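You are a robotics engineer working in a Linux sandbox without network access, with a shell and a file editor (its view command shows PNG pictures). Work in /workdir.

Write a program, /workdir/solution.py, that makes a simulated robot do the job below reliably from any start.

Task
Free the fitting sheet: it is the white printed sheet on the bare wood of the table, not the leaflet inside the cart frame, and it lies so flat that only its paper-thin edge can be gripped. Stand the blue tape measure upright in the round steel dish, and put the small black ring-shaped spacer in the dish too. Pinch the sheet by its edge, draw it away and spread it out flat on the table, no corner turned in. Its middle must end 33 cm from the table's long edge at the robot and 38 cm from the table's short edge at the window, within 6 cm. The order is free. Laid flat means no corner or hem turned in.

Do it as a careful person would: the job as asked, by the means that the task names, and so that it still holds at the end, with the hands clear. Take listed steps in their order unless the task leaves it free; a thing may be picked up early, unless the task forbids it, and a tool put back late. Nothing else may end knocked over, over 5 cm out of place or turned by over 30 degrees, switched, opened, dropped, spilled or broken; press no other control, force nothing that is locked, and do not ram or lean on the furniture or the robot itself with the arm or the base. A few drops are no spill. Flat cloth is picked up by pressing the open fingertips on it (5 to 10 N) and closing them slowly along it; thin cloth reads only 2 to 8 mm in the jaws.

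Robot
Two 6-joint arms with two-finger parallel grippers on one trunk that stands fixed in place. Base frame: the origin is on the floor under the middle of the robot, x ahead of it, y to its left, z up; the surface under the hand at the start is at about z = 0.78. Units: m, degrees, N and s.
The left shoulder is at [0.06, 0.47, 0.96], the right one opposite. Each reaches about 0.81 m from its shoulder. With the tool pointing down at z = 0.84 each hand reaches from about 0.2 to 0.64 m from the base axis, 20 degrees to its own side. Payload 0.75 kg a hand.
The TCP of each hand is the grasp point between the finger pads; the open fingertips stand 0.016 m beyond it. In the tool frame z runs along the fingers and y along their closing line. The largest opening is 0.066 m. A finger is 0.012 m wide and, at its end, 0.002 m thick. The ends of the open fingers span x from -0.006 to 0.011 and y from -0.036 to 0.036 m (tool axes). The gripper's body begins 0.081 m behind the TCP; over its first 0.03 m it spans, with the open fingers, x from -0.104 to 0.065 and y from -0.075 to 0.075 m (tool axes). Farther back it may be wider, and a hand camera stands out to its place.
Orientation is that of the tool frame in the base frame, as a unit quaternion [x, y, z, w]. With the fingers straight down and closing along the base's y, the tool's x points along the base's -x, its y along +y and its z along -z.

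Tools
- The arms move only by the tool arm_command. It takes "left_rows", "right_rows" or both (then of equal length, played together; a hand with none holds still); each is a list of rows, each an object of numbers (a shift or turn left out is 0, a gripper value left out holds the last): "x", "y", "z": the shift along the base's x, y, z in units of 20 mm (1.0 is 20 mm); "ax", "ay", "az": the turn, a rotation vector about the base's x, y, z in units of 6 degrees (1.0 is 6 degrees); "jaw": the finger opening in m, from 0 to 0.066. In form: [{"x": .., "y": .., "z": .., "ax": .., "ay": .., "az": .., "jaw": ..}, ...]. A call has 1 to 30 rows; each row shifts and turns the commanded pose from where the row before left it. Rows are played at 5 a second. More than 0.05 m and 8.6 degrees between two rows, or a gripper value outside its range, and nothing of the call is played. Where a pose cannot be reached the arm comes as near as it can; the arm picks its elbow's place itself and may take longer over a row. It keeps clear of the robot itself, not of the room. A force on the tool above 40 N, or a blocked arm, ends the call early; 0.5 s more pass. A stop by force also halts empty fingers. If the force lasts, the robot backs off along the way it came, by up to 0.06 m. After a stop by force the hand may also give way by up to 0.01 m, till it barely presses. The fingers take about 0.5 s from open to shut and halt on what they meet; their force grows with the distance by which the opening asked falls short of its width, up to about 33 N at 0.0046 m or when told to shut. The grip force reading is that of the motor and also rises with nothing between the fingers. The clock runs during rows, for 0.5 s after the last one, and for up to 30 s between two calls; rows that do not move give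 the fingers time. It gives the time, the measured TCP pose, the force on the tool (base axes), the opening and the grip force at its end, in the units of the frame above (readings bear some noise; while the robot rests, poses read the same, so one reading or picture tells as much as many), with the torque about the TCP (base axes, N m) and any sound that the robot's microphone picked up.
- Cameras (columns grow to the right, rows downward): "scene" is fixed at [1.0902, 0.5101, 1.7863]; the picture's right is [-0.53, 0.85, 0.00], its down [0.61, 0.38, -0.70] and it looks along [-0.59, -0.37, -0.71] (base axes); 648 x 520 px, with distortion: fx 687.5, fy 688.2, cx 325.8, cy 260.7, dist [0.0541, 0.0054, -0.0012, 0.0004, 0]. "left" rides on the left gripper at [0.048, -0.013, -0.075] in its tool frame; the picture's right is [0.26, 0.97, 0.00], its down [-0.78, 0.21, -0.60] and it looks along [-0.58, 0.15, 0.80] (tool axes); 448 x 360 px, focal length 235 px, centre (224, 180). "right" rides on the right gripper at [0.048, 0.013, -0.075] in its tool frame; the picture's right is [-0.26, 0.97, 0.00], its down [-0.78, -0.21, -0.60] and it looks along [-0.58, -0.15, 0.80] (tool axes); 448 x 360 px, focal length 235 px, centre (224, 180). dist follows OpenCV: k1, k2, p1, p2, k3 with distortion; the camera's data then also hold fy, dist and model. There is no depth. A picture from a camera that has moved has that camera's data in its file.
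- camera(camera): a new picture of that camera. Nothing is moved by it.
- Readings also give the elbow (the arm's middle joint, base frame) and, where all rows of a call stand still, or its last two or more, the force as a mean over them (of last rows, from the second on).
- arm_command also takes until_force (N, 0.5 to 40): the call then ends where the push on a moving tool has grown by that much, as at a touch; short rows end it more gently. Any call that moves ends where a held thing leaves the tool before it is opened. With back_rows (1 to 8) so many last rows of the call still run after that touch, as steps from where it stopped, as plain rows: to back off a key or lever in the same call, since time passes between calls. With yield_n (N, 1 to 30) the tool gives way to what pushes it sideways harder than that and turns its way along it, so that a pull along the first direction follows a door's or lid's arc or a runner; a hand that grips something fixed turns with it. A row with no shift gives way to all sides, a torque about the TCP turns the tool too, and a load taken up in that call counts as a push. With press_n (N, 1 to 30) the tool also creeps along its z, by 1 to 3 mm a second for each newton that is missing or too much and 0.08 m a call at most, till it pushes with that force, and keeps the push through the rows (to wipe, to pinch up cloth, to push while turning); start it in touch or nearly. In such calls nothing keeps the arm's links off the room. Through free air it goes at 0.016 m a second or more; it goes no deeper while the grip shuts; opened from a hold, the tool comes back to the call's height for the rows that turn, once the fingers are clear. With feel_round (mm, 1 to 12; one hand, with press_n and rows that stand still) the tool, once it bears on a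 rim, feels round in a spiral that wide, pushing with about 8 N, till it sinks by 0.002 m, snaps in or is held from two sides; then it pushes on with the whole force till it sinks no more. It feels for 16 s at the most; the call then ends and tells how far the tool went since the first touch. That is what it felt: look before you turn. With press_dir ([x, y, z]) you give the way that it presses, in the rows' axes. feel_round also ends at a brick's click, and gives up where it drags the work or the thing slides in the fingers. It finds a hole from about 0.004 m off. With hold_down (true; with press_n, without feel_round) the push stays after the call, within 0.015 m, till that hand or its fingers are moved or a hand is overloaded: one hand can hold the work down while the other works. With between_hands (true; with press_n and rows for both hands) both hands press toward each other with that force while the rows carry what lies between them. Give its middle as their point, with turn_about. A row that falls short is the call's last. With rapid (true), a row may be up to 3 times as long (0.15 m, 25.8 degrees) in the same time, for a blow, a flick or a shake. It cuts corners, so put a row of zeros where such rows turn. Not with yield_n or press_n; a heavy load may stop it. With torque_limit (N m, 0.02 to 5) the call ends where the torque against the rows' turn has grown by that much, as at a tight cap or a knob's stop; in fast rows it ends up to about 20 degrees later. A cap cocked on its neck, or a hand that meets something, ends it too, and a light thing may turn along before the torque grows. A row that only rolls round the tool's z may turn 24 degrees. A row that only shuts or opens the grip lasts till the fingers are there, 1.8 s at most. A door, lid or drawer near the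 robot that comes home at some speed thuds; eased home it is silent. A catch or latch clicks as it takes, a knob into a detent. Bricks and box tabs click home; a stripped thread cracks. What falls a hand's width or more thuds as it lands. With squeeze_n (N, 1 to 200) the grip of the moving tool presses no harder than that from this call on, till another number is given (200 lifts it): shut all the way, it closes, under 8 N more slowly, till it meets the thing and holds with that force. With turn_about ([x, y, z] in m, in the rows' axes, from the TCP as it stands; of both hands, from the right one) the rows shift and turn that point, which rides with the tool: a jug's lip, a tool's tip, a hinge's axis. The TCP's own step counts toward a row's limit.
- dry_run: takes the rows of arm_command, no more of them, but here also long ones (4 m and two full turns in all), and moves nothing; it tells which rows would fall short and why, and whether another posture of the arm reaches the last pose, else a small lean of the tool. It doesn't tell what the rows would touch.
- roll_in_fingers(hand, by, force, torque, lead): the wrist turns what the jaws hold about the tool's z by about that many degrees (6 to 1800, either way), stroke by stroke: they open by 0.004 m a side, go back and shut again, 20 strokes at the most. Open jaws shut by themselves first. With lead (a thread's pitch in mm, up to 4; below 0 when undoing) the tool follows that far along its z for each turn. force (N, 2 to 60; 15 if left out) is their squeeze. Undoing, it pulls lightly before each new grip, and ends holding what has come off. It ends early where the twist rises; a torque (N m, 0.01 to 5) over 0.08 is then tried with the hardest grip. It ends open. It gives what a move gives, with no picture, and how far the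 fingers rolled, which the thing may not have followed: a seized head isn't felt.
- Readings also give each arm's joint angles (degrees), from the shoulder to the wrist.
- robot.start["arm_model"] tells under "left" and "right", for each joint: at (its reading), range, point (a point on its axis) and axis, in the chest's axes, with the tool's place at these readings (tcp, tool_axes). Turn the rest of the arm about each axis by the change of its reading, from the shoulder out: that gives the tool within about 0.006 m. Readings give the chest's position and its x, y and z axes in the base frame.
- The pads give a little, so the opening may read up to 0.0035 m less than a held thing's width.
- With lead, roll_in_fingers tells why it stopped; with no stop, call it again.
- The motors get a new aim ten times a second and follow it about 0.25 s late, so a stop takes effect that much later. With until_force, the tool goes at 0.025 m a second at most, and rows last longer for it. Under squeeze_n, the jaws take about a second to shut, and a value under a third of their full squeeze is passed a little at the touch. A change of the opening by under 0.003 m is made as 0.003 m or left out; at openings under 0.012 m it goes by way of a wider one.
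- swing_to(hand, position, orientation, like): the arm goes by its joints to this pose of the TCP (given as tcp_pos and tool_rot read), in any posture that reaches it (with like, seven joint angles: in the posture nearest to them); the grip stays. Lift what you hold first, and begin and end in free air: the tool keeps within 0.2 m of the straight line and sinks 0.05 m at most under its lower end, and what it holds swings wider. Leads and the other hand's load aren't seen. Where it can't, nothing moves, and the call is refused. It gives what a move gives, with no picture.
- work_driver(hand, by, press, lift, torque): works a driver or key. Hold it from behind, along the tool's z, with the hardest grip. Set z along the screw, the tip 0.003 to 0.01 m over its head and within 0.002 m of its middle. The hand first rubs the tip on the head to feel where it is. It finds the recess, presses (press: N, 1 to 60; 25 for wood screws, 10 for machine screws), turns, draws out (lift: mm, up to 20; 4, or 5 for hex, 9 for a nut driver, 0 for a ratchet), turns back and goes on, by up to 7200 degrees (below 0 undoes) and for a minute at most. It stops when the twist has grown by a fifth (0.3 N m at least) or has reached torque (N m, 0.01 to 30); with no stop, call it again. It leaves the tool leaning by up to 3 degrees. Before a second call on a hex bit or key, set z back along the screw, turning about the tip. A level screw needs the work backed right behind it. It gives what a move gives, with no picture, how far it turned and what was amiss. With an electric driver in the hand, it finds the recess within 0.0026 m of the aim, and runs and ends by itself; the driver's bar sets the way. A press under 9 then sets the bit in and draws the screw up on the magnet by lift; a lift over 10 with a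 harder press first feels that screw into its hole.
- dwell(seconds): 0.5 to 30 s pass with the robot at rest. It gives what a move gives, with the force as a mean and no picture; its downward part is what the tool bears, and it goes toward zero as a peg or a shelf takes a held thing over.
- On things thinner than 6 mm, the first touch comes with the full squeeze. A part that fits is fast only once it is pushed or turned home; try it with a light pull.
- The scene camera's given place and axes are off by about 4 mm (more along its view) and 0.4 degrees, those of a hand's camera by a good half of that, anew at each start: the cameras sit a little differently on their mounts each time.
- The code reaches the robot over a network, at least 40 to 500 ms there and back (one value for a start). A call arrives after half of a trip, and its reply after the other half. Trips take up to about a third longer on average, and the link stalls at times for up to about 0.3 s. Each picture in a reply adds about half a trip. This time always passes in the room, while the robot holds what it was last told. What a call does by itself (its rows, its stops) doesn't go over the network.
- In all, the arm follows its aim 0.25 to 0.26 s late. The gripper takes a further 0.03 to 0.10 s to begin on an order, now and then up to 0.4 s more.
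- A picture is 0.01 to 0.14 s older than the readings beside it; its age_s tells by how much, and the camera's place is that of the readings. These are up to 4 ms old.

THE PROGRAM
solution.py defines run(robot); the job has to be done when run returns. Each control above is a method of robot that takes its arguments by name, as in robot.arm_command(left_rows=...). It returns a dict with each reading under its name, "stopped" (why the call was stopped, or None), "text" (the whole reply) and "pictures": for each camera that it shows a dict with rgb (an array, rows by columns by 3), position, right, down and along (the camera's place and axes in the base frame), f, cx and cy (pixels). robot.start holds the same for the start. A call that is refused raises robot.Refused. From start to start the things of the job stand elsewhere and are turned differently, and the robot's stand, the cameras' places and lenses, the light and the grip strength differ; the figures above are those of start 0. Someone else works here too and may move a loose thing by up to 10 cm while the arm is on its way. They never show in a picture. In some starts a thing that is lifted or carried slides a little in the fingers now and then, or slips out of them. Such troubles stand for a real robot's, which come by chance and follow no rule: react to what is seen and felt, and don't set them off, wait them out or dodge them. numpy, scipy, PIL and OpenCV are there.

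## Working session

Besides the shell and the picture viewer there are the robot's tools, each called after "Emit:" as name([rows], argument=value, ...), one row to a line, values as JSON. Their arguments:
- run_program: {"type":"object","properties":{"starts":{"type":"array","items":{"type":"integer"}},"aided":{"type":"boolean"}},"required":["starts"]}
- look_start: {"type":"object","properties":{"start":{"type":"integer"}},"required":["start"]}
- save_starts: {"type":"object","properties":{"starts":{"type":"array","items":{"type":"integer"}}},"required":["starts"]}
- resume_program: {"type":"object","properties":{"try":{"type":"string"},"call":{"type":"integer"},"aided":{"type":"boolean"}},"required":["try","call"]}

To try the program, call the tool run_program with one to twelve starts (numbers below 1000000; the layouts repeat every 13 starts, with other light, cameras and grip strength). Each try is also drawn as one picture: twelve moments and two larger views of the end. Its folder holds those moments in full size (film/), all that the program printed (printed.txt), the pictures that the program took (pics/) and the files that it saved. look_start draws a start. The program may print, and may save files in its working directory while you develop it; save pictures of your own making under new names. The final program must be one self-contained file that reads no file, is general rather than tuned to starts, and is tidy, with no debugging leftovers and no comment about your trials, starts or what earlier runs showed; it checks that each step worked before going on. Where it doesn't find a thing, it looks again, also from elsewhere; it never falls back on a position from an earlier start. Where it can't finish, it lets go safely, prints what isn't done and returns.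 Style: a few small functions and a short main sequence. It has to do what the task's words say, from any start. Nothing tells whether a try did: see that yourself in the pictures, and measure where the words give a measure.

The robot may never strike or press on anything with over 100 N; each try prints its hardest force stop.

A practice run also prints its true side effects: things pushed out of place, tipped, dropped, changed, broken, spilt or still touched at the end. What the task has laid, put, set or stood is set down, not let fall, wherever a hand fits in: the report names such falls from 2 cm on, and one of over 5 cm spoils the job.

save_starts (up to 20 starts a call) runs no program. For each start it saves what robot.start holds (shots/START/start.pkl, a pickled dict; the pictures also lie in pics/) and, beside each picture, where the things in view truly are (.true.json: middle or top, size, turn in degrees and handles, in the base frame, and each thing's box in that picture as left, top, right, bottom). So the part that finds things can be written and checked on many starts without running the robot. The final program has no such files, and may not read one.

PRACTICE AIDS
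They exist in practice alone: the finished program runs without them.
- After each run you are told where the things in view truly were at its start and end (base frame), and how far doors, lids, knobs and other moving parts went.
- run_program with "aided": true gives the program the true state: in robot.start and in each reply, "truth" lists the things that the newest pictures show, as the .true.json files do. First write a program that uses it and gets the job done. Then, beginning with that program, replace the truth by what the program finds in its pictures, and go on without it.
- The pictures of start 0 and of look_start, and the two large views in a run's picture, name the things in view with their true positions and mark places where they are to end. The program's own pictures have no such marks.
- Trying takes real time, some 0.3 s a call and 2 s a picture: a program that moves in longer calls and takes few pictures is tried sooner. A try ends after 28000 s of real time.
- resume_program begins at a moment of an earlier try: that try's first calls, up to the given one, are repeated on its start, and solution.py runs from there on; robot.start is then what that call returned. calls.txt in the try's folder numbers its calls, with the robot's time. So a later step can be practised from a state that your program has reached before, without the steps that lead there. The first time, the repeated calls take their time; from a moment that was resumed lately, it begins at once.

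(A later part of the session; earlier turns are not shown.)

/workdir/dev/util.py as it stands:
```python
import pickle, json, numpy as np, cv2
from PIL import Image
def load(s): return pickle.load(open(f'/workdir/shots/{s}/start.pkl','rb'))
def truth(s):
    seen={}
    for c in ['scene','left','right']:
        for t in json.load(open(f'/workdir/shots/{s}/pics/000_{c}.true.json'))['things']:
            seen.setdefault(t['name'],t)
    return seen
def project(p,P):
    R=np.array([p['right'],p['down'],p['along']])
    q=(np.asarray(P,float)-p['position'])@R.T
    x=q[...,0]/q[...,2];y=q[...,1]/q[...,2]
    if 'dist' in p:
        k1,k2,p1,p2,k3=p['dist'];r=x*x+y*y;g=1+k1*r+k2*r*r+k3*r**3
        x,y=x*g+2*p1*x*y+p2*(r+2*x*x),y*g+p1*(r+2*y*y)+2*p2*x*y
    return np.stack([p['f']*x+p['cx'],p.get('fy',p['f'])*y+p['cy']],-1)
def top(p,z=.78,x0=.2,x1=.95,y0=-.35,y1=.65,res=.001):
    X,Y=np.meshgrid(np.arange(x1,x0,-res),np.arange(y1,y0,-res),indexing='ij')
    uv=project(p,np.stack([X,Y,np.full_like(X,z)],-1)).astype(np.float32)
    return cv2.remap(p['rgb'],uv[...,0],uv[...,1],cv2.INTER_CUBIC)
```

View /workdir/view/a.png

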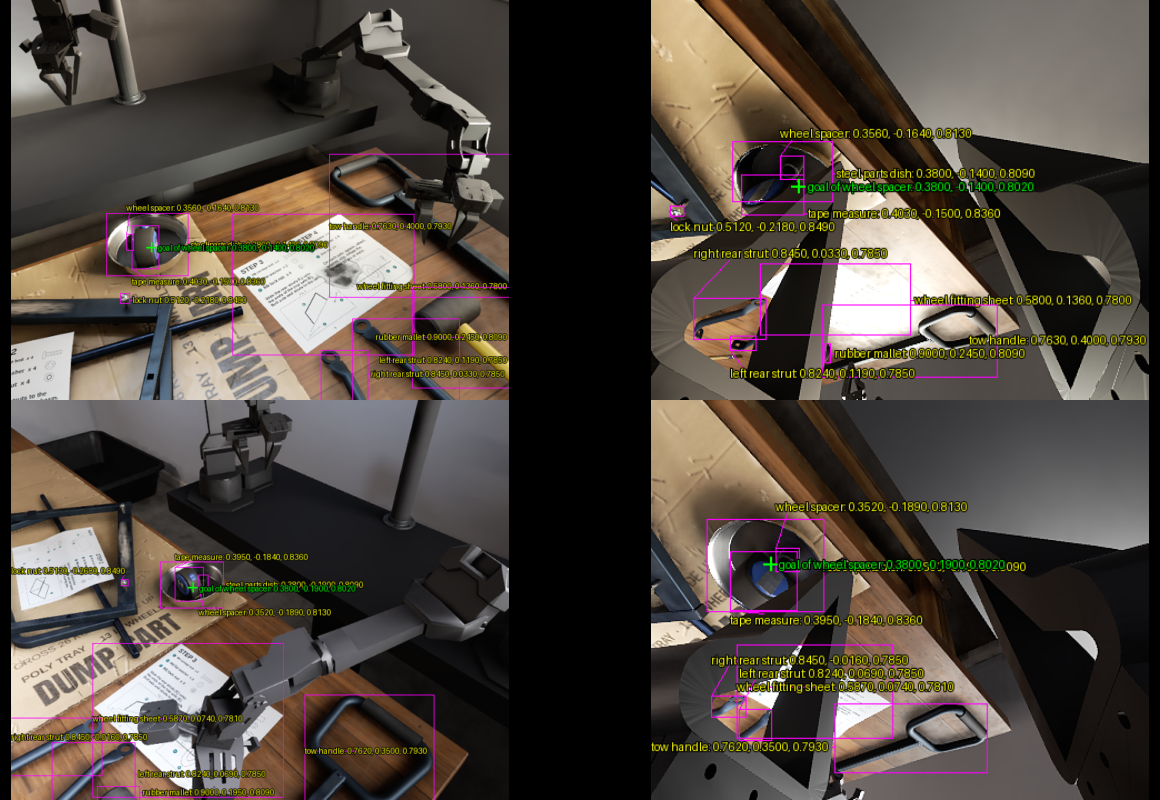

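```bash
cd /workdir; ls dev runs | head -100; cat dev/motion.py
```

```text
dev:
__pycache__
aided.py
base.py
data.py
homo.py
mont.py
motion.py
pinch.py
pv.py
queue.txt
shapes.py
sight.py
t1.py
t2.py
tops.py
util.py

runs:
002_start0
003_start0
004_start0
005_start0
006_start0
007_start0
008_start0
009_start0
010_start0
011_start0
012_start0
013_start0
014_start0
015_start0
016_start0
017_start0
018_start0
019_start0
020_start0
021_start1
022_start1
023_start1
024_start1
025_start1
026_start1
027_start1
028_start1
029_start1
030_start0
030_start10
030_start11
030_start3
030_start4
030_start5
030_start8
030_start9
031_start3
032_start11
033_start8
034_start3
035_start11
036_start3
037_start11
038_start8
039_start4
import numpy as np
from scipy.spatial.transform import Rotation

TABLE = 0.78
DISH_FLOOR, DISH_RIM, DISH_RADIUS = 0.802, 0.83, 0.074
UP = np.array([0.0, 0.0, 1.0])
DOWN = Rotation.from_quat([0, 1, 0, 0])
OPEN = 0.066
LEAN = 20.0
REACH = 0.565


def wrap(angle, period=360.0):
    return (angle + period / 2) % period - period / 2


def unit(heading):
    return np.array([np.cos(np.radians(heading)), np.sin(np.radians(heading)), 0.0])


def bearing(vector):
    return np.degrees(np.arctan2(vector[1], vector[0]))


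def at_height(point, z):
    return np.array([point[0], point[1], z])


def apart(a, b):
    return np.hypot(a[0] - b[0], a[1] - b[1])


def attitude(angles):
    """Tool orientation for (heading, forward lean, roll), in degrees from straight down."""
    return Rotation.from_euler("ZYX", np.multiply(angles, [1, -1, 1]), degrees=True) * DOWN


class Arm:
    def __init__(self, robot, side, readings):
        self.robot, self.side, self.readings = robot, side, readings
        sign = 1 if side == "left" else -1
        self.shoulder = np.array([0.06, 0.47 * sign, 0.96])
        self.rest = np.array([0.16, 0.19 * sign, 1.05]), (-70.0 * sign, 0, 0)
        self.ahead = -45.0 * sign

    @property
    def pos(self):
        return np.array(self.readings[self.side + "_tcp_pos"])

    @property
    def angles(self):
        turn = Rotation.from_quat(self.readings[self.side + "_tool_rot"]) * DOWN.inv()
        return self.unwound(turn.as_euler("ZYX", degrees=True) * [1, -1, 1])

    @property
    def width(self):
        return self.readings[self.side + "_grip_width"]

    @property
    def force(self):
        return self.readings[self.side + "_grasp_force"]

    def unwound(self, angles):
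        return np.array([self.ahead + wrap(angles[0] - self.ahead), angles[1], angles[2]])

    def reaches(self, pos, angles):
        wrist = pos - 0.2 * attitude(angles).apply(UP)
        return np.linalg.norm(wrist - self.shoulder) < REACH

    def play(self, rows, **options):
        reply = self.robot.arm_command(**{self.side + "_rows": rows}, **options)
        self.readings.update(reply)
        return reply["stopped"]

    def glide(self, pos, angles, speed=0.03, **options):
        shift, start, end = pos - self.pos, self.angles, self.unwound(angles)
        count = int(np.clip(np.ceil(max(np.linalg.norm(shift) / speed, np.linalg.norm(end - start) / 7)), 1, 30))
        path = attitude(np.linspace(start, end, count + 1))
        turns = (path[1:] * path[:-1].inv()).as_rotvec(degrees=True)
        keys = ("x", "y", "z", "ax", "ay", "az")
        return self.play([dict(zip(keys, map(float, (*shift / count / 0.02, *turn / 6)))) for turn in turns], **options)

    def move(self, pos, angles=None, speed=0.03, within=0.004, tries=4):
        angles = self.angles if angles is None else angles
        for _ in range(tries):
            if np.linalg.norm(pos - self.pos) < within and np.abs(self.unwound(angles) - self.angles).max() < 500 * within:
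                break
            self.glide(pos, angles, speed)
        return np.linalg.norm(pos - self.pos)

    def jaw(self, width):
        self.play([{"jaw": width}, {}])

    def press(self, newtons, rows=10):
        return self.play([{"x": 0.0}] * rows, press_n=newtons, press_dir=[0, 0, -1])

    def travel(self, pos, angles):
        high = max(pos[2], TABLE + 0.15)
        if self.pos[2] < TABLE + 0.13:
            self.move(at_height(self.pos, TABLE + 0.15), within=0.015)
        self.move(at_height(pos, high), angles, speed=0.04, within=0.02)
        self.move(pos, angles)

    def park(self):
        if np.linalg.norm(self.pos - self.rest[0]) > 0.04:
            if self.pos[2] < TABLE + 0.13:
                self.move(at_height(self.pos, TABLE + 0.15), within=0.015)
            self.move(*self.rest, speed=0.04, within=0.03)


class Thing:
    def __init__(self, name, grip_height, hover, radius, round_):
        self.name, self.grip_height, self.hover, self.radius, self.round = name, grip_height, hover, radius, round_


TAPE = Thing("tape measure", 0.045, 0.075, 0.04, False)
SPACER = Thing("wheel spacer", 0.025, 0.05, 0.012, True)


def grip_pose(arm, thing, foot, yaw):
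    radial = bearing(foot - arm.shoulder)
    heading = radial if thing.round else radial + wrap(yaw - radial, 180)
    return foot + UP * thing.grip_height - unit(heading) * (0.001 if thing.round else 0.003), np.array([heading, LEAN, 0])


def holds(arm):
    return arm.width > 0.012 and arm.force > 8


def pick(job, arm, thing, foot, yaw):
    arm.jaw(OPEN)
    for _ in range(4):
        pos, angles = grip_pose(arm, thing, foot, yaw)
        if not arm.reaches(pos, angles):
            return None
        back = -attitude(angles).apply(UP)
        arm.travel(pos + back * thing.hover - unit(angles[0]) * thing.radius / 2, angles)
        seen = job.see(arm.side, thing.name, foot)
        if seen is None:
            return None
        settled = apart(seen[0], foot) < 0.015 and (thing.round or abs(wrap(seen[1] - yaw, 180)) < 12)
        if not settled: print("MOVED", thing.name, foot, yaw, seen)
        foot, yaw = seen
        if settled:
            break
    else:
        return None
    pos, angles = grip_pose(arm, thing, foot, yaw)
    arm.move(pos + back * thing.hover * 0.7, angles, within=0.003)
    arm.move(pos + back * 0.012, angles, speed=0.012, within=0.004, tries=2)
    arm.move(pos, angles, speed=0.008, within=0.003, tries=2)
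    arm.jaw(0.0)
    if holds(arm):
        return foot
    release(arm)


def release(arm, width=OPEN):
    arm.jaw(width)
    arm.move(arm.pos - 0.06 * attitude(arm.angles).apply(UP), speed=0.015, within=0.015, tries=2)


def carry(arm, pos, angles):
    count = int(np.ceil(max(apart(pos, arm.pos) / 0.06, abs(arm.unwound(angles)[0] - arm.angles[0]) / 45, 1)))
    points = np.linspace(np.r_[arm.pos, arm.angles], np.r_[pos, arm.unwound(angles)], count + 1)[1:]
    for point in points:
        arm.move(point[:3], point[3:], speed=0.02, within=0.006, tries=3)
        if not holds(arm):
            return False
    return True


def set_down(job, arm, thing, pos, angles, width=OPEN):
    arm.move(at_height(pos, arm.pos[2]), angles, within=0.003)
    arm.move(pos + UP * 0.012, angles, speed=0.01, within=0.003, tries=3)
    arm.press(3)
    z = arm.pos[2] - pos[2]
    release(arm, width)
    job.note("set %.0f" % (z * 1000), arm, thing)


def relay(job, arm, thing, foot, other):
    sheet = job.sheet
    spots = [np.array([sheet[0] + x, sheet[1] + y, TABLE]) for y in np.arange(-0.11, 0, 0.01) for x in np.arange(-0.075, 0.07, 0.01)]
    spots = [s for s in spots if all(a.reaches(*grip_pose(a, thing, s, 90)) for a in (job.left, job.right))] or spots
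    clear = lambda s: 1 if other is None else apart(s, other)
    spot = max(spots, key=lambda s: min(clear(s), 0.075) - 0.1 * apart(s, job.right.shoulder))
    pos, angles = grip_pose(arm, thing, spot, 90)
    lift = UP * (0.022 if other is None else 0.04)
    if carry(arm, arm.pos + lift, arm.angles) and carry(arm, pos + lift, angles):
        set_down(job, arm, thing, pos, angles)
    else:
        job.note("SLIP", arm, thing)
        release(arm)


def into_dish(job, arm, thing, dish):
    high = DISH_RIM + 0.016 + thing.grip_height
    for k in range(3):
        spot = at_height(dish, DISH_FLOOR) + unit(0) * (-0.033 if thing.round else 0.012)
        angles = np.array([0 if thing.round else 90, LEAN, 0])
        pos = spot + UP * thing.grip_height
        entry = at_height(pos + [-0.008, 0.09, 0], high)
        if not (k or carry(arm, at_height(arm.pos, high), arm.angles) and carry(arm, entry, angles)) or not carry(arm, at_height(pos, high), angles):
            job.note("SLIP", arm, thing)
            return release(arm)
        job.see(arm.side, "steel parts dish", dish)
        seen = job.see("scene", "steel parts dish", dish)[0]
        if apart(seen, dish) < 0.006:
            break
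        print("DISH MOVED", dish, seen)
        dish = seen
    set_down(job, arm, thing, pos, angles, 0.045 if thing.round else OPEN)


def stow(job, thing):
    for _ in range(7):
        job.left.park()
        job.right.park()
        foot, yaw = job.see("scene", thing.name, None)
        dish = job.see(None, "steel parts dish", None)[0]
        other = job.see(None, SPACER.name, None)[0] if thing is TAPE else None
        if apart(foot, dish) < 0.055:
            job.right.travel(at_height(dish, 0.93) - 0.03 * unit(10), (10, 0, 0))
            job.see("right", thing.name, foot)
            return True
        arm = job.right if job.right.reaches(*grip_pose(job.right, thing, foot, yaw)) else job.left
        foot = pick(job, arm, thing, foot, yaw)
        if foot is None:
            continue
        if arm is job.right:
            into_dish(job, arm, thing, dish)
        else:
            relay(job, arm, thing, foot, other)
    return False


def level_roll(arm):
    arm.press(6, 8)
    marks = []
    for turn in (7, -14):
        axis = unit(arm.angles[0]) * turn / 4 / 6
        arm.play([{"ax": float(axis[0]), "ay": float(axis[1])}] * 4, press_n=6)
        arm.play([{"x": 0.0}] * 4, press_n=6)
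        marks.append((arm.angles[2], arm.pos[2]))
    (r1, z1), (r2, z2) = marks
    return (r1 + r2) / 2 - (z1 - z2) / (2 * np.radians(arm.width / 2 + 0.002))


def corner_of(centre, yaw):
    return centre + unit(yaw) * 0.108 + unit(yaw + 90) * 0.142


def draw_sheet(job):
    arm = job.left
    arm.park()
    job.right.park()
    goal = job.see("scene", "goal", None)[0] + [-0.04, 0.005, 0]
    centre, yaw = job.see(None, "sheet", None)
    heading = yaw - 45
    spot = corner_of(centre, yaw) + unit(yaw) * 0.045
    arm.jaw(OPEN)
    arm.travel(spot + UP * 0.03, (heading, 0, 0))
    level = level_roll(arm)
    arm.move(arm.pos + UP * 0.04, (heading, 0, level), within=0.01)
    for bias in (-1.1, -1.9, -2.7, -0.3):
        angles = np.array([heading, 0, level + bias])
        arm.jaw(0.04)
        pos = corner_of(centre, yaw) - unit(yaw + 45) * 0.012
        arm.move(pos + UP * 0.05, angles)
        centre, yaw = job.see("left", "sheet", centre, 0)
        pos = corner_of(centre, yaw) - unit(yaw + 45) * 0.012
        arm.move(pos + UP * 0.024, angles, within=0.0008, tries=5)
        arm.play([{"x": 0.0}] * 10, press_n=18)
        print("level %.2f bias %.2f" % (level, arm.angles[2] - level), np.round((arm.pos - pos) * 1000))
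        job.see("left", "sheet", centre, 0)
        for widths in np.split(np.linspace(0.04, 0, 13)[1:], 4):
            arm.play([{"jaw": float(w)} for w in widths])
        arm.play([{"jaw": 0.0}] * 3)
        arm.move(at_height(arm.pos, TABLE + 0.03), speed=0.005, within=0.004, tries=3)
        centre, yaw = job.see("left", "sheet", centre)
        print("w", arm.width, arm.force)
        if arm.width > 0.0005:
            break
    else:
        return False
    centre, yaw = job.see("scene", "sheet", centre, 0)
    turn = -yaw - 2
    target = at_height(goal + Rotation.from_euler("z", -yaw, degrees=True).apply(arm.pos - centre), TABLE + 0.028)
    heading += turn
    lean = next(t for t in range(0, 45, 2) if arm.reaches(target, (heading, t, 0)) or t > 34)
    for point in np.linspace(np.r_[arm.pos, angles], np.r_[target, heading, lean, angles[2]], 5)[1:]:
        arm.move(point[:3], point[3:], speed=0.012, within=0.005, tries=2)
    print("lean", lean, "w", arm.width, arm.force)
    job.see("scene", "sheet", centre, 0)
    arm.jaw(0.04)
    arm.move(arm.pos + UP * 0.03 + 0.03 * unit(heading + 90), within=0.01, tries=2)
    arm.park()
    job.see("scene", "sheet", centre)
    return True


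def main(job):
    job.sheet = job.see(None, "sheet", None, 0)[0]
    corner = job.see(None, "goal", None)[0] + [-0.33, 0.38, 0]
    job.left.travel(corner + [0.07, -0.1, 0.27], (0, 0, 0))
    job.see("left", "goal", None)
    stow(job, TAPE)
    stow(job, SPACER)
    draw_sheet(job)
```

```bash
cd /workdir; cat dev/pinch.py; cat dev/aided.py; cat solution.py
```

```text
import sys; sys.path.insert(0,'/workdir/dev')
from aided import *
from base import nextvar
def T(j):
    t=next(t for t in j.readings['truth'] if t['name']=='wheel fitting sheet'); return t,np.array(t['own_corners'])
def state(j,C0,u):
    t,C=T(j); d=(C[1]-C0[1])*1000; b=(C[0]+C[2]-C[3]-C0[1])*1000
    return '%d/%d^%d'%(round(d@u),round(b@u),round((t['top_z']-.78)*1000))
def attempt(j,roll0,dr=0,op=.04,out=.008,F=8,keep=False,n=12,tilt=0,dh=0,side=0):
    a=j.left; t,C=T(j); yaw=bearing(C[0]-C[3]); u=unit(yaw+45+dh); ang=np.array([yaw-45+dh,tilt,roll0+dr])
    c=at_height(C[1],TABLE); pos=c-u*(op/2-out)+side*unit(ang[0])+np.array(OFF)
    a.jaw(op); a.move(pos+UP*.04,ang); a.move(pos+UP*.024,ang,within=.0008,tries=5)
    a.play([{'x':0.}]*10,press_n=F); t,C0=T(j); r=a.angles[2]-roll0; e=(a.pos-pos)*1000; Fz=j.readings['left_contact_force'][2]
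    S=[]
    W=np.linspace(op,0,n+1)[1:]
    for ws in np.split(W,4):
        st=a.play([{'jaw':float(w)} for w in ws],**({'press_n':F} if keep else {}))
        S.append('%.0f:%s%s'%(a.width*1000,state(j,C0,u),'!' if st else ''))
    a.play([{'jaw':0.}]*3)
    a.move(at_height(a.pos,TABLE+.032),speed=.005,within=.004,tries=3)
    t,C=T(j); held=C[1,2]>.786
    print('dr %.1f(%.1f) op %d out %d F %d(%.0f) e %.0f,%.0f,%.1f'%(dr,r,op*1000,out*1000,F,Fz,e@u,e@unit(ang[0]),e[2]),*S,'w',a.width,a.force,state(j,C0,u),'HELD' if held else '')
    return held
def lev(j,tilt=0):
    a=j.left; t,C=T(j); yaw=bearing(C[0]-C[3]); a.jaw(OPEN)
    a.move(at_height(C[1]+unit(yaw)*.045,TABLE+.03),(yaw-45,tilt,0))
    r=level_roll(a); a.move(a.pos+UP*.03,(yaw-45,tilt,r),within=.01); print('roll0 %.2f'%r); return r
OFF=[0,0,0]
def show(j,tag):
    t,C=T(j); print(tag,t['centre'],'yaw %.0f'%bearing(C[0]-C[3]),'cz',np.round((C[:,2]-.78)*1000).astype(int),'top %.0f'%((t['top_z']-.78)*1000),t['lies_open'],np.round((C[0]+C[2]-C[3]-C[1])*1000).astype(int),j.left.width)
def draw(j,h=.028,lean=None):
    a=j.left; t,C=T(j); ang=a.angles
    goal=np.array(j.known['assembly table right end']['top'])+[-.04,.005,0]
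    target=at_height(a.pos+goal-t['centre'],TABLE+h)
    lean=lean or next(x for x in range(0,45,2) if a.reaches(target,(ang[0],x,ang[2])) or x>34)
    for p in np.linspace(np.r_[a.pos,ang],np.r_[target,ang[0],lean,ang[2]],5)[1:]:
        a.move(p[:3],p[3:],speed=.012,within=.005,tries=2)
    show(j,'drawn %d'%lean)
    a.jaw(.04); a.move(a.pos+UP*.03+.03*unit(ang[0]+90),within=.01,tries=2); a.move(a.pos+UP*.05,within=.02,tries=1)
    show(j,'end')
import sight, data
def corner(j,guess,yaw):
    r=j.robot.camera(camera='left'); j.readings.update(r); j.log.append(('left',r['pictures']['left'],r['truth'],{k:v for k,v in j.readings.items() if k.startswith(('left','right'))},'corner',None))
    v=data.mkview('left',r['pictures']['left'],j.readings)
    return sight.search(v,sight.CORNER,guess,.025,[yaw-7,yaw,yaw+7])
def flick(j,level,op=.05,out=.004,r0=-6.5,r1=7,rate=1.5,F=10,side=0,tilt=0,parts=4,dh=0):
    a=j.left; t,C=T(j); yaw=bearing(C[0]-C[3]); c=at_height(C[0]+C[2]-C[3],TABLE)
    ang=np.array([yaw-45+dh,tilt,level+r0]); u=unit(ang[0]+90); f=unit(ang[0])
    tip=lambda: attitude(a.angles).apply([0,op/2,.016])
    a.jaw(op); a.move(c-u*(op/2-out)+UP*.045,ang); fix=np.zeros(3); E=[]
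    m=corner(j,c,yaw); c=m.pos
    for k in range(4):
        want=c+u*out+f*side
        a.move(at_height(want-tip()+fix,TABLE+.027),ang,within=.001,tries=4)
        a.play([{'x':0.}]*10,press_n=F)
        m=corner(j,c,yaw); c=m.pos; e=at_height(a.pos+tip()-(c+u*out+f*side),0); E.append('%.1f,%.1f'%(e@u*1000,e@f*1000))
        if abs(e@f)<.002 and abs(e@u)<.003 or k==3: break
        fix-=e; a.move(at_height(a.pos,TABLE+.03),ang,speed=.006,within=.003,tries=2)
    t,C0=T(j); n=int(op/.0031); W=np.linspace(op,0,n+1)[1:]; R=np.diff(np.minimum(r0+rate*np.arange(n+1),r1)); S=[]
    for idx in np.array_split(np.arange(n),parts):
        st=a.play([{'jaw':float(W[i]),'ax':float(f[0]*R[i]/6),'ay':float(f[1]*R[i]/6)} for i in idx])
        S.append('%.0f@%.0f:%s%s'%(a.width*1000,a.angles[2]-level,state(j,C0,u),'!' if st else ''))
    a.play([{'jaw':0.}]*3)
    a.move(at_height(a.pos,TABLE+.03),speed=.005,within=.004,tries=3)
    t,C=T(j); held=a.width>.0005; corner(j,c,yaw)
    print('aim',*E,'sc %.2f'%m.score,*S,'w',a.width,a.force,'HELD' if held else ''); show(j,'')
    return held
def flick(j,level,op=.046,out=.005,r0=-4.5,r1=7,rate=1.2,F=8,side=0,tilt=0,parts=5,dh=0,push=.003,along=0):
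    a=j.left; t,C=T(j); yaw=bearing(C[0]-C[3]); c=at_height(C[0]+C[2]-C[3],TABLE)
    ang=np.array([yaw-45+dh,tilt,level+r0]); u=unit(ang[0]+90); f=unit(ang[0])
    tip=lambda: attitude(a.angles).apply([0,a.width/2,.016])
    a.jaw(op); a.move(c-u*(op/2-out)+UP*.045,ang); fix=np.zeros(3); E=[]
    m=corner(j,c,yaw); c=m.pos
    for k in range(4):
        want=c+u*out+f*side
        a.move(at_height(want-tip()+fix,TABLE+.027),ang,within=.001,tries=4)
        a.play([{'x':0.}]*10,press_n=F)
        m=corner(j,c,yaw); c=m.pos; e=at_height(a.pos+tip()-(c+u*out+f*side),0); E.append('%.1f,%.1f'%(e@u*1000,e@f*1000))
        if abs(e@f)<.0025 and abs(e@u)<.004 or k==3: break
        fix-=e; a.move(at_height(a.pos,TABLE+.03),ang,speed=.006,within=.003,tries=2)
    t,C0=T(j); S=[]
    def rep(st=None): S.append('%.0f@%.0f[%.0f,%.0f]%s%s'%(a.width*1000,a.angles[2]-level,(a.pos+tip()-c)@u*1000,(a.pos-c)@f*1000,state(j,C0,u),'!' if st else ''))
    for k in range(5):
        d=(a.pos+tip()-c)@u+push
        if d<.001: break
        s=-u*d/.02/3; a.play([{'x':float(s[0]),'y':float(s[1])}]*3)
    rep()
    n=int(op/.0031); W=np.linspace(op,0,n+1)[1:]; R=np.diff(np.minimum(r0+rate*np.arange(n+1),r1))
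    for idx in np.array_split(np.arange(n),parts):
        rep(a.play([{'jaw':float(W[i]),'ax':float(f[0]*R[i]/6),'ay':float(f[1]*R[i]/6)} for i in idx]))
    a.play([{'jaw':0.}]*3)
    a.move(at_height(a.pos,TABLE+.03),speed=.005,within=.004,tries=3)
    t,C=T(j); held=a.width>.0005; corner(j,c,yaw)
    print('aim',*E,'|',*S,'w',a.width,a.force,'HELD' if held else ''); show(j,'')
    return held
def flick(j,level,op=.040,out=.003,r0=-3,r1=7,rate=.7,F=12,side=0,tilt=0,parts=4,dh=0,push=None,follow=0):
    a=j.left; t,C=T(j); yaw=bearing(C[0]-C[3]); c=at_height(C[0]+C[2]-C[3],j.zt)
    ang=np.array([yaw-45+dh,tilt,level+r0]); u=unit(ang[0]+90); f=unit(ang[0])
    tip=lambda: attitude(a.angles).apply([0,a.width/2,.016])
    a.jaw(op); a.move(c-u*(op/2-out)+UP*.045,ang); fix=np.zeros(3); E=[]
    m=corner(j,c,yaw); ang[0]=m.yaw-45+dh; a.move(m.pos-u*(op/2-out)+UP*.03,ang,within=.002); m=corner(j,m.pos,m.yaw); c=m.pos
    U=unit(ang[0]+90); Fw=unit(ang[0])
    for k in range(5):
        want=c+U*out+Fw*side
        a.move(at_height(want-tip()+fix,j.zt+.025),ang,within=.001,tries=4)
        a.play([{'x':0.}]*10,press_n=F)
        m=corner(j,c,m.yaw); c=m.pos; e=at_height(a.pos+tip()-(c+U*out+Fw*side),0); E.append('%.1f,%.1f'%(e@U*1000,e@Fw*1000))
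        if abs(e@Fw)<.002 and -.002<e@U<.002 or k==4: break
        fix-=e*.8; a.move(at_height(a.pos,j.zt+.028),ang,speed=.006,within=.003,tries=2)
    t,C0=T(j); S=[]
    def rep(st=None): S.append('%.0f@%.1f[%.0f,%.0f]%s%s'%(a.width*1000,a.angles[2]-level,(a.pos+tip()-c)@U*1000,(a.pos-c)@Fw*1000,state(j,C0,u),'!' if st else ''))
    rep()
    n=int(op/.0031); W=np.linspace(op,0,n+1)[1:]; R=np.diff(np.minimum(r0+rate*np.arange(n+1),r1))
    for idx in np.array_split(np.arange(n),parts):
        rep(a.play([{'jaw':float(W[i]),'ax':float(Fw[0]*R[i]/6),'ay':float(Fw[1]*R[i]/6),'x':float(-u[0]*follow/.02),'y':float(-u[1]*follow/.02)} for i in idx]))
    a.play([{'jaw':0.}]*3)
    a.move(at_height(a.pos,j.zt+.03),speed=.005,within=.004,tries=3)
    t,C=T(j); held=a.width>.0005; corner(j,c,yaw)
    print('dyaw %.0f aim'%(m.yaw-yaw),*E,'|',*S,'w',a.width,a.force,'HELD' if held else ''); show(j,'')
    return held
def lev(j,tilt=0):
    a=j.left; t,C=T(j); yaw=bearing(C[0]-C[3]); a.jaw(OPEN); spot=C[1]+unit(yaw)*.045
    a.move(at_height(C[1],TABLE+.06),(yaw-45,tilt,0)); m=corner(j,at_height(C[1],TABLE),yaw); h=m.yaw-45
    a.move(at_height(m.pos+unit(yaw)*.045,TABLE+.03),(h,tilt,0))
    r=level_roll(a); j.zt=a.pos[2]+attitude(a.angles-[0,0,r]).apply([0,.035,.016])[2]
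    a.move(a.pos+UP*.03,(h,tilt,r),within=.01); print('roll0 %.2f zt %.4f'%(r,j.zt)); return r
import sys, pickle; sys.path.insert(0,'/workdir/dev')
from motion import *
class Job:
    def __init__(s,robot):
        s.robot=robot; s.readings=dict(robot.start); s.log=[]; s.known={}
        if 'left_tcp_pos' not in s.readings: s.readings.update(robot.dwell(seconds=.5))
        s.left=Arm(robot,'left',s.readings); s.right=Arm(robot,'right',s.readings)
        s.learn(robot.start.get('truth') or [])
        for a in (s.left,s.right):
            a.play=s.wrap(a,a.play)
    def wrap(s,a,f):
        def g(rows,**k):
            r=f(rows,**k)
            if r: print('STOP',s.readings['time'],r.split(':')[-1][:22])
            return r
        return g
    def learn(s,T):
        for t in T: s.known[t['name']]=t
    def see(s,cam,name,near,say=1):
        if cam:
            r=s.robot.camera(camera=cam); s.learn(r['truth'])
            s.log.append((cam,r['pictures'][cam],list(s.known.values()),{k:v for k,v in s.readings.items() if k.startswith(('left','right','time'))},name,[t['name'] for t in r['truth']]))
        if name=='sheet':
            t=s.known['wheel fitting sheet']; C=np.array(t['own_corners'])
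            yaw=bearing(C[1]-C[2]+C[0]-C[3])-90
            yaw=bearing(C[0]-C[3])
            if say: print('  sheet',t['centre'],'yaw %.0f'%yaw,'cz',np.round((C[:,2]-.78)*1000).astype(int),'top %.0f'%((t['top_z']-.78)*1000),t['lies_open'],np.round((C[0]+C[2]-C[3]-C[1])*1000).astype(int))
            return at_height((C[0]+C[2])/2,TABLE),yaw
        if name=='goal': return np.array(s.known['assembly table right end']['top']),0
        t=s.known[name]
        return at_height(t['centre'],t['foot_top_z'][0]),t['yaw']
    def note(s,tag,a,thing):
        T={t['name']:t for t in s.readings.get('truth') or []}
        t=T.get(thing.name) if thing else None
        print(tag,a.side[0],'t=%.0f'%s.readings['time'],*((t['centre'],t['yaw'],t['tilt']) if t else ''))
def run(robot):
    j=Job(robot)
    try: main(j)
    finally: pickle.dump(j.log,open('log.pkl','wb'))
import sys; sys.path.insert(0,'/workdir/dev')
from pinch import *
def run(robot):
    j=Job(robot); j.readings.update(robot.camera(camera='scene')); j.learn(j.readings['truth'])
    try:
        r=lev(j)
        if flick(j,r,**nextvar()): j.left.jaw(.04); j.left.glide(j.left.pos+[0.02,0.02,.06],j.left.angles); show(j,"end")
    finally: pickle.dump(j.log,open('log.pkl','wb'))
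```

```bash
cd /workdir; cat dev/sight.py; cat dev/data.py
```

```text
from collections import namedtuple

import cv2
import numpy as np
from scipy.spatial.transform import Rotation

TABLE = 0.78
DISH_FLOOR, DISH_RIM = 0.802, 0.83
UP = np.array([0.0, 0.0, 1.0])
SHEET_HALF = np.array([0.108, 0.142])

Match = namedtuple("Match", "pos yaw score")
Shape = namedtuple("Shape", "parts height step turn")
Part = namedtuple("Part", "points cue count kind")

LIGHT, BLUE, PAPER = np.array([1, 1, 1]) / 3, np.array([-2, 0, 2]), np.array([-0.5, 0, 1.5])


def unit(heading):
    return np.array([np.cos(np.radians(heading)), np.sin(np.radians(heading)), 0.0])


def ring(radius, z):
    return np.array([radius * unit(a) + z * UP for a in range(0, 360, 15)])


def tape_parts(lying):
    arc = [(0.036 * c, 0.030 + 0.036 * s) for c, s, _ in ring(1, 0)[:13]] + [(-0.036, 0), (0.036, 0)]
    body = np.array([(x, y, z) for x, z in arc for y in (-0.014, 0.014)])
    discs = [np.array([(x, y, 0.033 + z) for x, z, _ in ring(0.026, 0)]) for y in (-0.016, 0.016)]
    parts = [Part(np.vstack([body, *discs]), -LIGHT, 36, "solid")] + [Part(d, BLUE, 16, "face") for d in discs]
    if lying:
        parts = [p._replace(points=p.points[:, [0, 2, 1]] + [0, -0.033, 0.016]) for p in parts]
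    return parts


def flat(*corners):
    return np.array([(x, y, 0.0) for x, y in corners])


SHEET = Shape([Part(flat(*(SHEET_HALF * [[1, 1], [-1, 1], [-1, -1], [1, -1]])), PAPER, 60, "solid")], 0, 0.012, 5)
CORNER = Shape([Part(flat((0, -0.055), (0, 0), (-0.055, 0)), PAPER, 40, "line")], 0, 0.005, 7)
DISH = Shape([Part(ring(0.073, 0.05), BLUE, 48, "solid"), Part(ring(0.075, 0.05), LIGHT, 48, "edge")], 0.05, 0.006, 360)
TAPE = Shape(tape_parts(False), 0.033, 0.008, 15)
FALLEN_TAPE = Shape(tape_parts(True), 0.016, 0.008, 30)
SPACER = Shape([Part(np.vstack([ring(0.012, 0), ring(0.012, 0.022)]), -LIGHT, 24, "solid"),
                Part(ring(0.008, 0.022), -LIGHT, 8, "solid")], 0.011, 0.004, 360)
FINGER = np.array([(0.012, -0.001, 0.018), (-0.002, -0.001, 0.018), (0.011, 0.005, 0.017),
                   (0.02, -0.001, -0.05), (-0.028, -0.001, -0.05), (0.028, 0.04, -0.04), (-0.02, 0.05, -0.05)])


class View:
    """A picture together with its camera."""

    def __init__(self, picture, hiding=()):
        self.picture = picture
        self.eye = np.array(picture["position"])
        self.axes = np.array([picture[k] for k in ("right", "down", "along")])
        self.free = np.ones(picture["rgb"].shape[:2], np.float32)
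        for solid in hiding:
            cv2.fillConvexPoly(self.free, cv2.convexHull(np.int32(np.stack(self.project(solid), -1))), 0)

    def project(self, points):
        x, y, depth = np.moveaxis((points - self.eye) @ self.axes.T, -1, 0)
        depth = np.maximum(depth, 0.005)
        x, y = np.clip(x / depth, -5, 5), np.clip(y / depth, -5, 5)
        k1, k2 = self.picture.get("dist", (0, 0))[:2]
        r2 = np.minimum(x * x + y * y, 1)
        gain, f = 1 + k1 * r2 + k2 * r2 * r2, self.picture["f"]
        return f * x * gain + self.picture["cx"], self.picture.get("fy", f) * y * gain + self.picture["cy"]

    def layers(self, sigma):
        """Blurred log colours, and as a fourth layer whether a pixel is unobstructed."""
        return np.dstack([cv2.GaussianBlur(np.log(self.picture["rgb"] + np.float32(8)), (0, 0), sigma), self.free])

    def sample(self, layers, points):
        u, v = self.project(points)
        return cv2.remap(layers, np.float32(u), np.float32(v), cv2.INTER_LINEAR)


def outline(shape, yaw, look):
    """Points on the shape's edges as seen along look, with outward normals, cues and weights."""
    turn = Rotation.from_euler("z", yaw, degrees=True).as_matrix()
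    across = np.cross(look, [0.31, 0.47, 0.83])
    across /= np.linalg.norm(across)
    plane = np.array([across, np.cross(across, look)]).T
    rows = []
    for part in shape.parts:
        path, weight = part.points @ turn.T, 1.0
        if part.kind == "face":
            outward = path.mean(0) - shape.height * UP
            weight = np.clip(-2 * outward @ look / np.linalg.norm(outward) - 0.4, 0, 1)
        if weight == 0:
            continue
        if part.kind != "line":
            hull = cv2.convexHull(np.float32(path @ plane), returnPoints=False)[:, 0]
            path = path[np.r_[hull, hull[0]]]
        normals = np.cross(look, np.diff(path, axis=0))
        lengths = np.linalg.norm(normals, axis=1) + 1e-9
        ends = np.cumsum(lengths)
        along = (np.arange(part.count) + 0.5) / part.count * ends[-1]
        side = np.searchsorted(ends, along)
        points = path[side + 1] + (path[side] - path[side + 1]) * ((ends[side] - along) / lengths[side])[:, None]
        extra = np.tile([*part.cue, part.kind == "edge", weight], (part.count, 1))
        rows.append(np.hstack([points, normals[side] / lengths[side, None], extra]))
    return np.split(np.vstack(rows), [3, 6, 9, 10], axis=1)


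def agreement(view, layers, shape, places, yaw, gap):
    """How well the picture shows the shape's edges at each of the places (at most 1)."""
    look = places.mean(0) + shape.height * UP - view.eye
    points, normals, cues, unsigned, weights = outline(shape, yaw, look / np.linalg.norm(look))
    inner, outer = (view.sample(layers, places[:, None] + points + normals * g) for g in (-gap, gap))
    contrast = ((inner - outer)[..., :3] * cues).sum(-1)
    contrast = np.where(unsigned[:, 0] > 0, np.abs(contrast), contrast)
    seen = (np.minimum(inner[..., 3], outer[..., 3]) > 0.99) * weights[:, 0]
    return (seen * contrast / (np.abs(contrast) + 0.2)).sum(1) / (0.7 * seen.sum(1) + 0.3 * weights.sum())


def grid(centre, reach, step):
    counts = np.ceil(np.broadcast_to(reach, 2) / step - 1e-6)
    x, y = np.meshgrid(*(np.arange(-n, n + 1) * step for n in counts))
    return centre + np.stack([x.ravel(), y.ravel(), 0 * x.ravel()], 1)


def search(view, shape, centre, reach, yaws=(0,), allowed=None):
    """Best match of the shape within reach of centre: a coarse sweep, then finer steps round its peaks."""
    distance = np.linalg.norm(centre - view.eye)
    pixel = distance / view.picture["f"]
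    step, turn = shape.step, shape.turn
    places = grid(centre, reach, step)
    if allowed:
        places = places[allowed(places)]
    layers = view.layers(max(0.35 * step / pixel, 0.6))
    scores = np.zeros((len(places), len(yaws)))
    tiles = np.unique(np.round((places - centre) / (0.25 * distance)), axis=0, return_inverse=True)[1].ravel()
    for tile in range(tiles.max() + 1):
        for k, yaw in enumerate(yaws):
            scores[tiles == tile, k] = agreement(view, layers, shape, places[tiles == tile], yaw, step)
    peaks = []
    for index in np.argsort(-scores.ravel())[:400]:
        place, yaw = places[index // len(yaws)], yaws[index % len(yaws)]
        if len(peaks) < 10 and all(np.linalg.norm(place - p.pos) > 2.5 * step or abs(yaw - p.yaw) > 1.5 * turn for p in peaks):
            peaks.append(Match(place, yaw, 0))
    while step > 0.0004:
        step, turn = step / 2, turn / 2
        gap = max(1.5 * step, 1.8 * pixel, shape.step / 3)
        layers = view.layers(0.35 * gap / pixel)
        for k, peak in enumerate(peaks):
            places = grid(peak.pos, 2 * step, step)
            turns = peak.yaw + turn * (np.arange(-1, 2) if shape.turn < 360 else np.zeros(1))
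            scores = np.array([agreement(view, layers, shape, places, yaw, gap) for yaw in turns])
            row, column = np.unravel_index(scores.argmax(), scores.shape)
            peaks[k] = Match(places[column], turns[row], scores.max())
        peaks = sorted(peaks, key=lambda p: -p.score)[:max(len(peaks) // 2, 1)]
    return peaks[0]
import sys, glob; sys.path.insert(0,'/workdir/dev')
from util import load, truth, pickle, np, cv2, Image
import sight; from sight import *
def mkview(cam,pic,rd):
    hid=[]
    if cam!='scene':
        R=Rotation.from_quat(rd[cam+'_tool_rot']); w=rd[cam+'_grip_width']
        hid=[R.apply((FINGER+[0,w/2,0])*[1,s,1])+rd[cam+'_tcp_pos'] for s in (1,-1)]
    return View(pic,hid)
def entries(pat='0[23][01]_*',shots=True):
    if shots:
        for s in range(20):
            d=load(s); yield f's{s}','scene',d['pictures']['scene'],truth(s),d,'start',None
    for f in sorted(glob.glob(f'/workdir/runs/{pat}/log.pkl')):
        for i,e in enumerate(pickle.load(open(f,'rb'))):
            if len(e)>4: yield f.split('/')[-2].replace('_start','/')+f':{i}',e[0],e[1],{t['name']:t for t in e[2]},e[3],e[4],e[5]
def draw(v,shape,m,col=(0,255,0),im=None,z=2):
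    if im is None:
        im=(255*(v.picture['rgb']/255.)**.7).astype(np.uint8); im[(v.free==0)&(np.indices(v.free.shape).sum(0)%4==0)]=(255,0,0); im=cv2.resize(im,None,fx=z,fy=z)
    look=m.pos+shape.height*UP-v.eye; P=outline(shape,m.yaw,look/np.linalg.norm(look))[0]+m.pos
    for u,w in zip(*v.project(P)): cv2.circle(im,(int((u+.5)*z),int((w+.5)*z)),2,col,-1)
    return im
def crop(v,im,pos,size,z=2,out=240):
    u,w=v.project(pos); r=int(size*v.picture['f']/np.linalg.norm(pos-v.eye)*z)
    return cv2.resize(cv2.getRectSubPix(im,(2*r,2*r),(float(u*z),float(w*z))),(out,out),interpolation=cv2.INTER_AREA)
def sheet_of(ims,nc=8):
    ims=list(ims)
    while len(ims)%nc: ims.append(ims[0]*0)
    Image.fromarray(np.vstack([np.hstack(ims[i:i+nc]) for i in range(0,len(ims),nc)])).save('/workdir/view/a.png')
def wrap(a,p=360): return (a+p/2)%p-p/2
def label(im,t): im=im.copy(); cv2.putText(im,t,(2,14),0,.45,(255,255,0),1); return im
```

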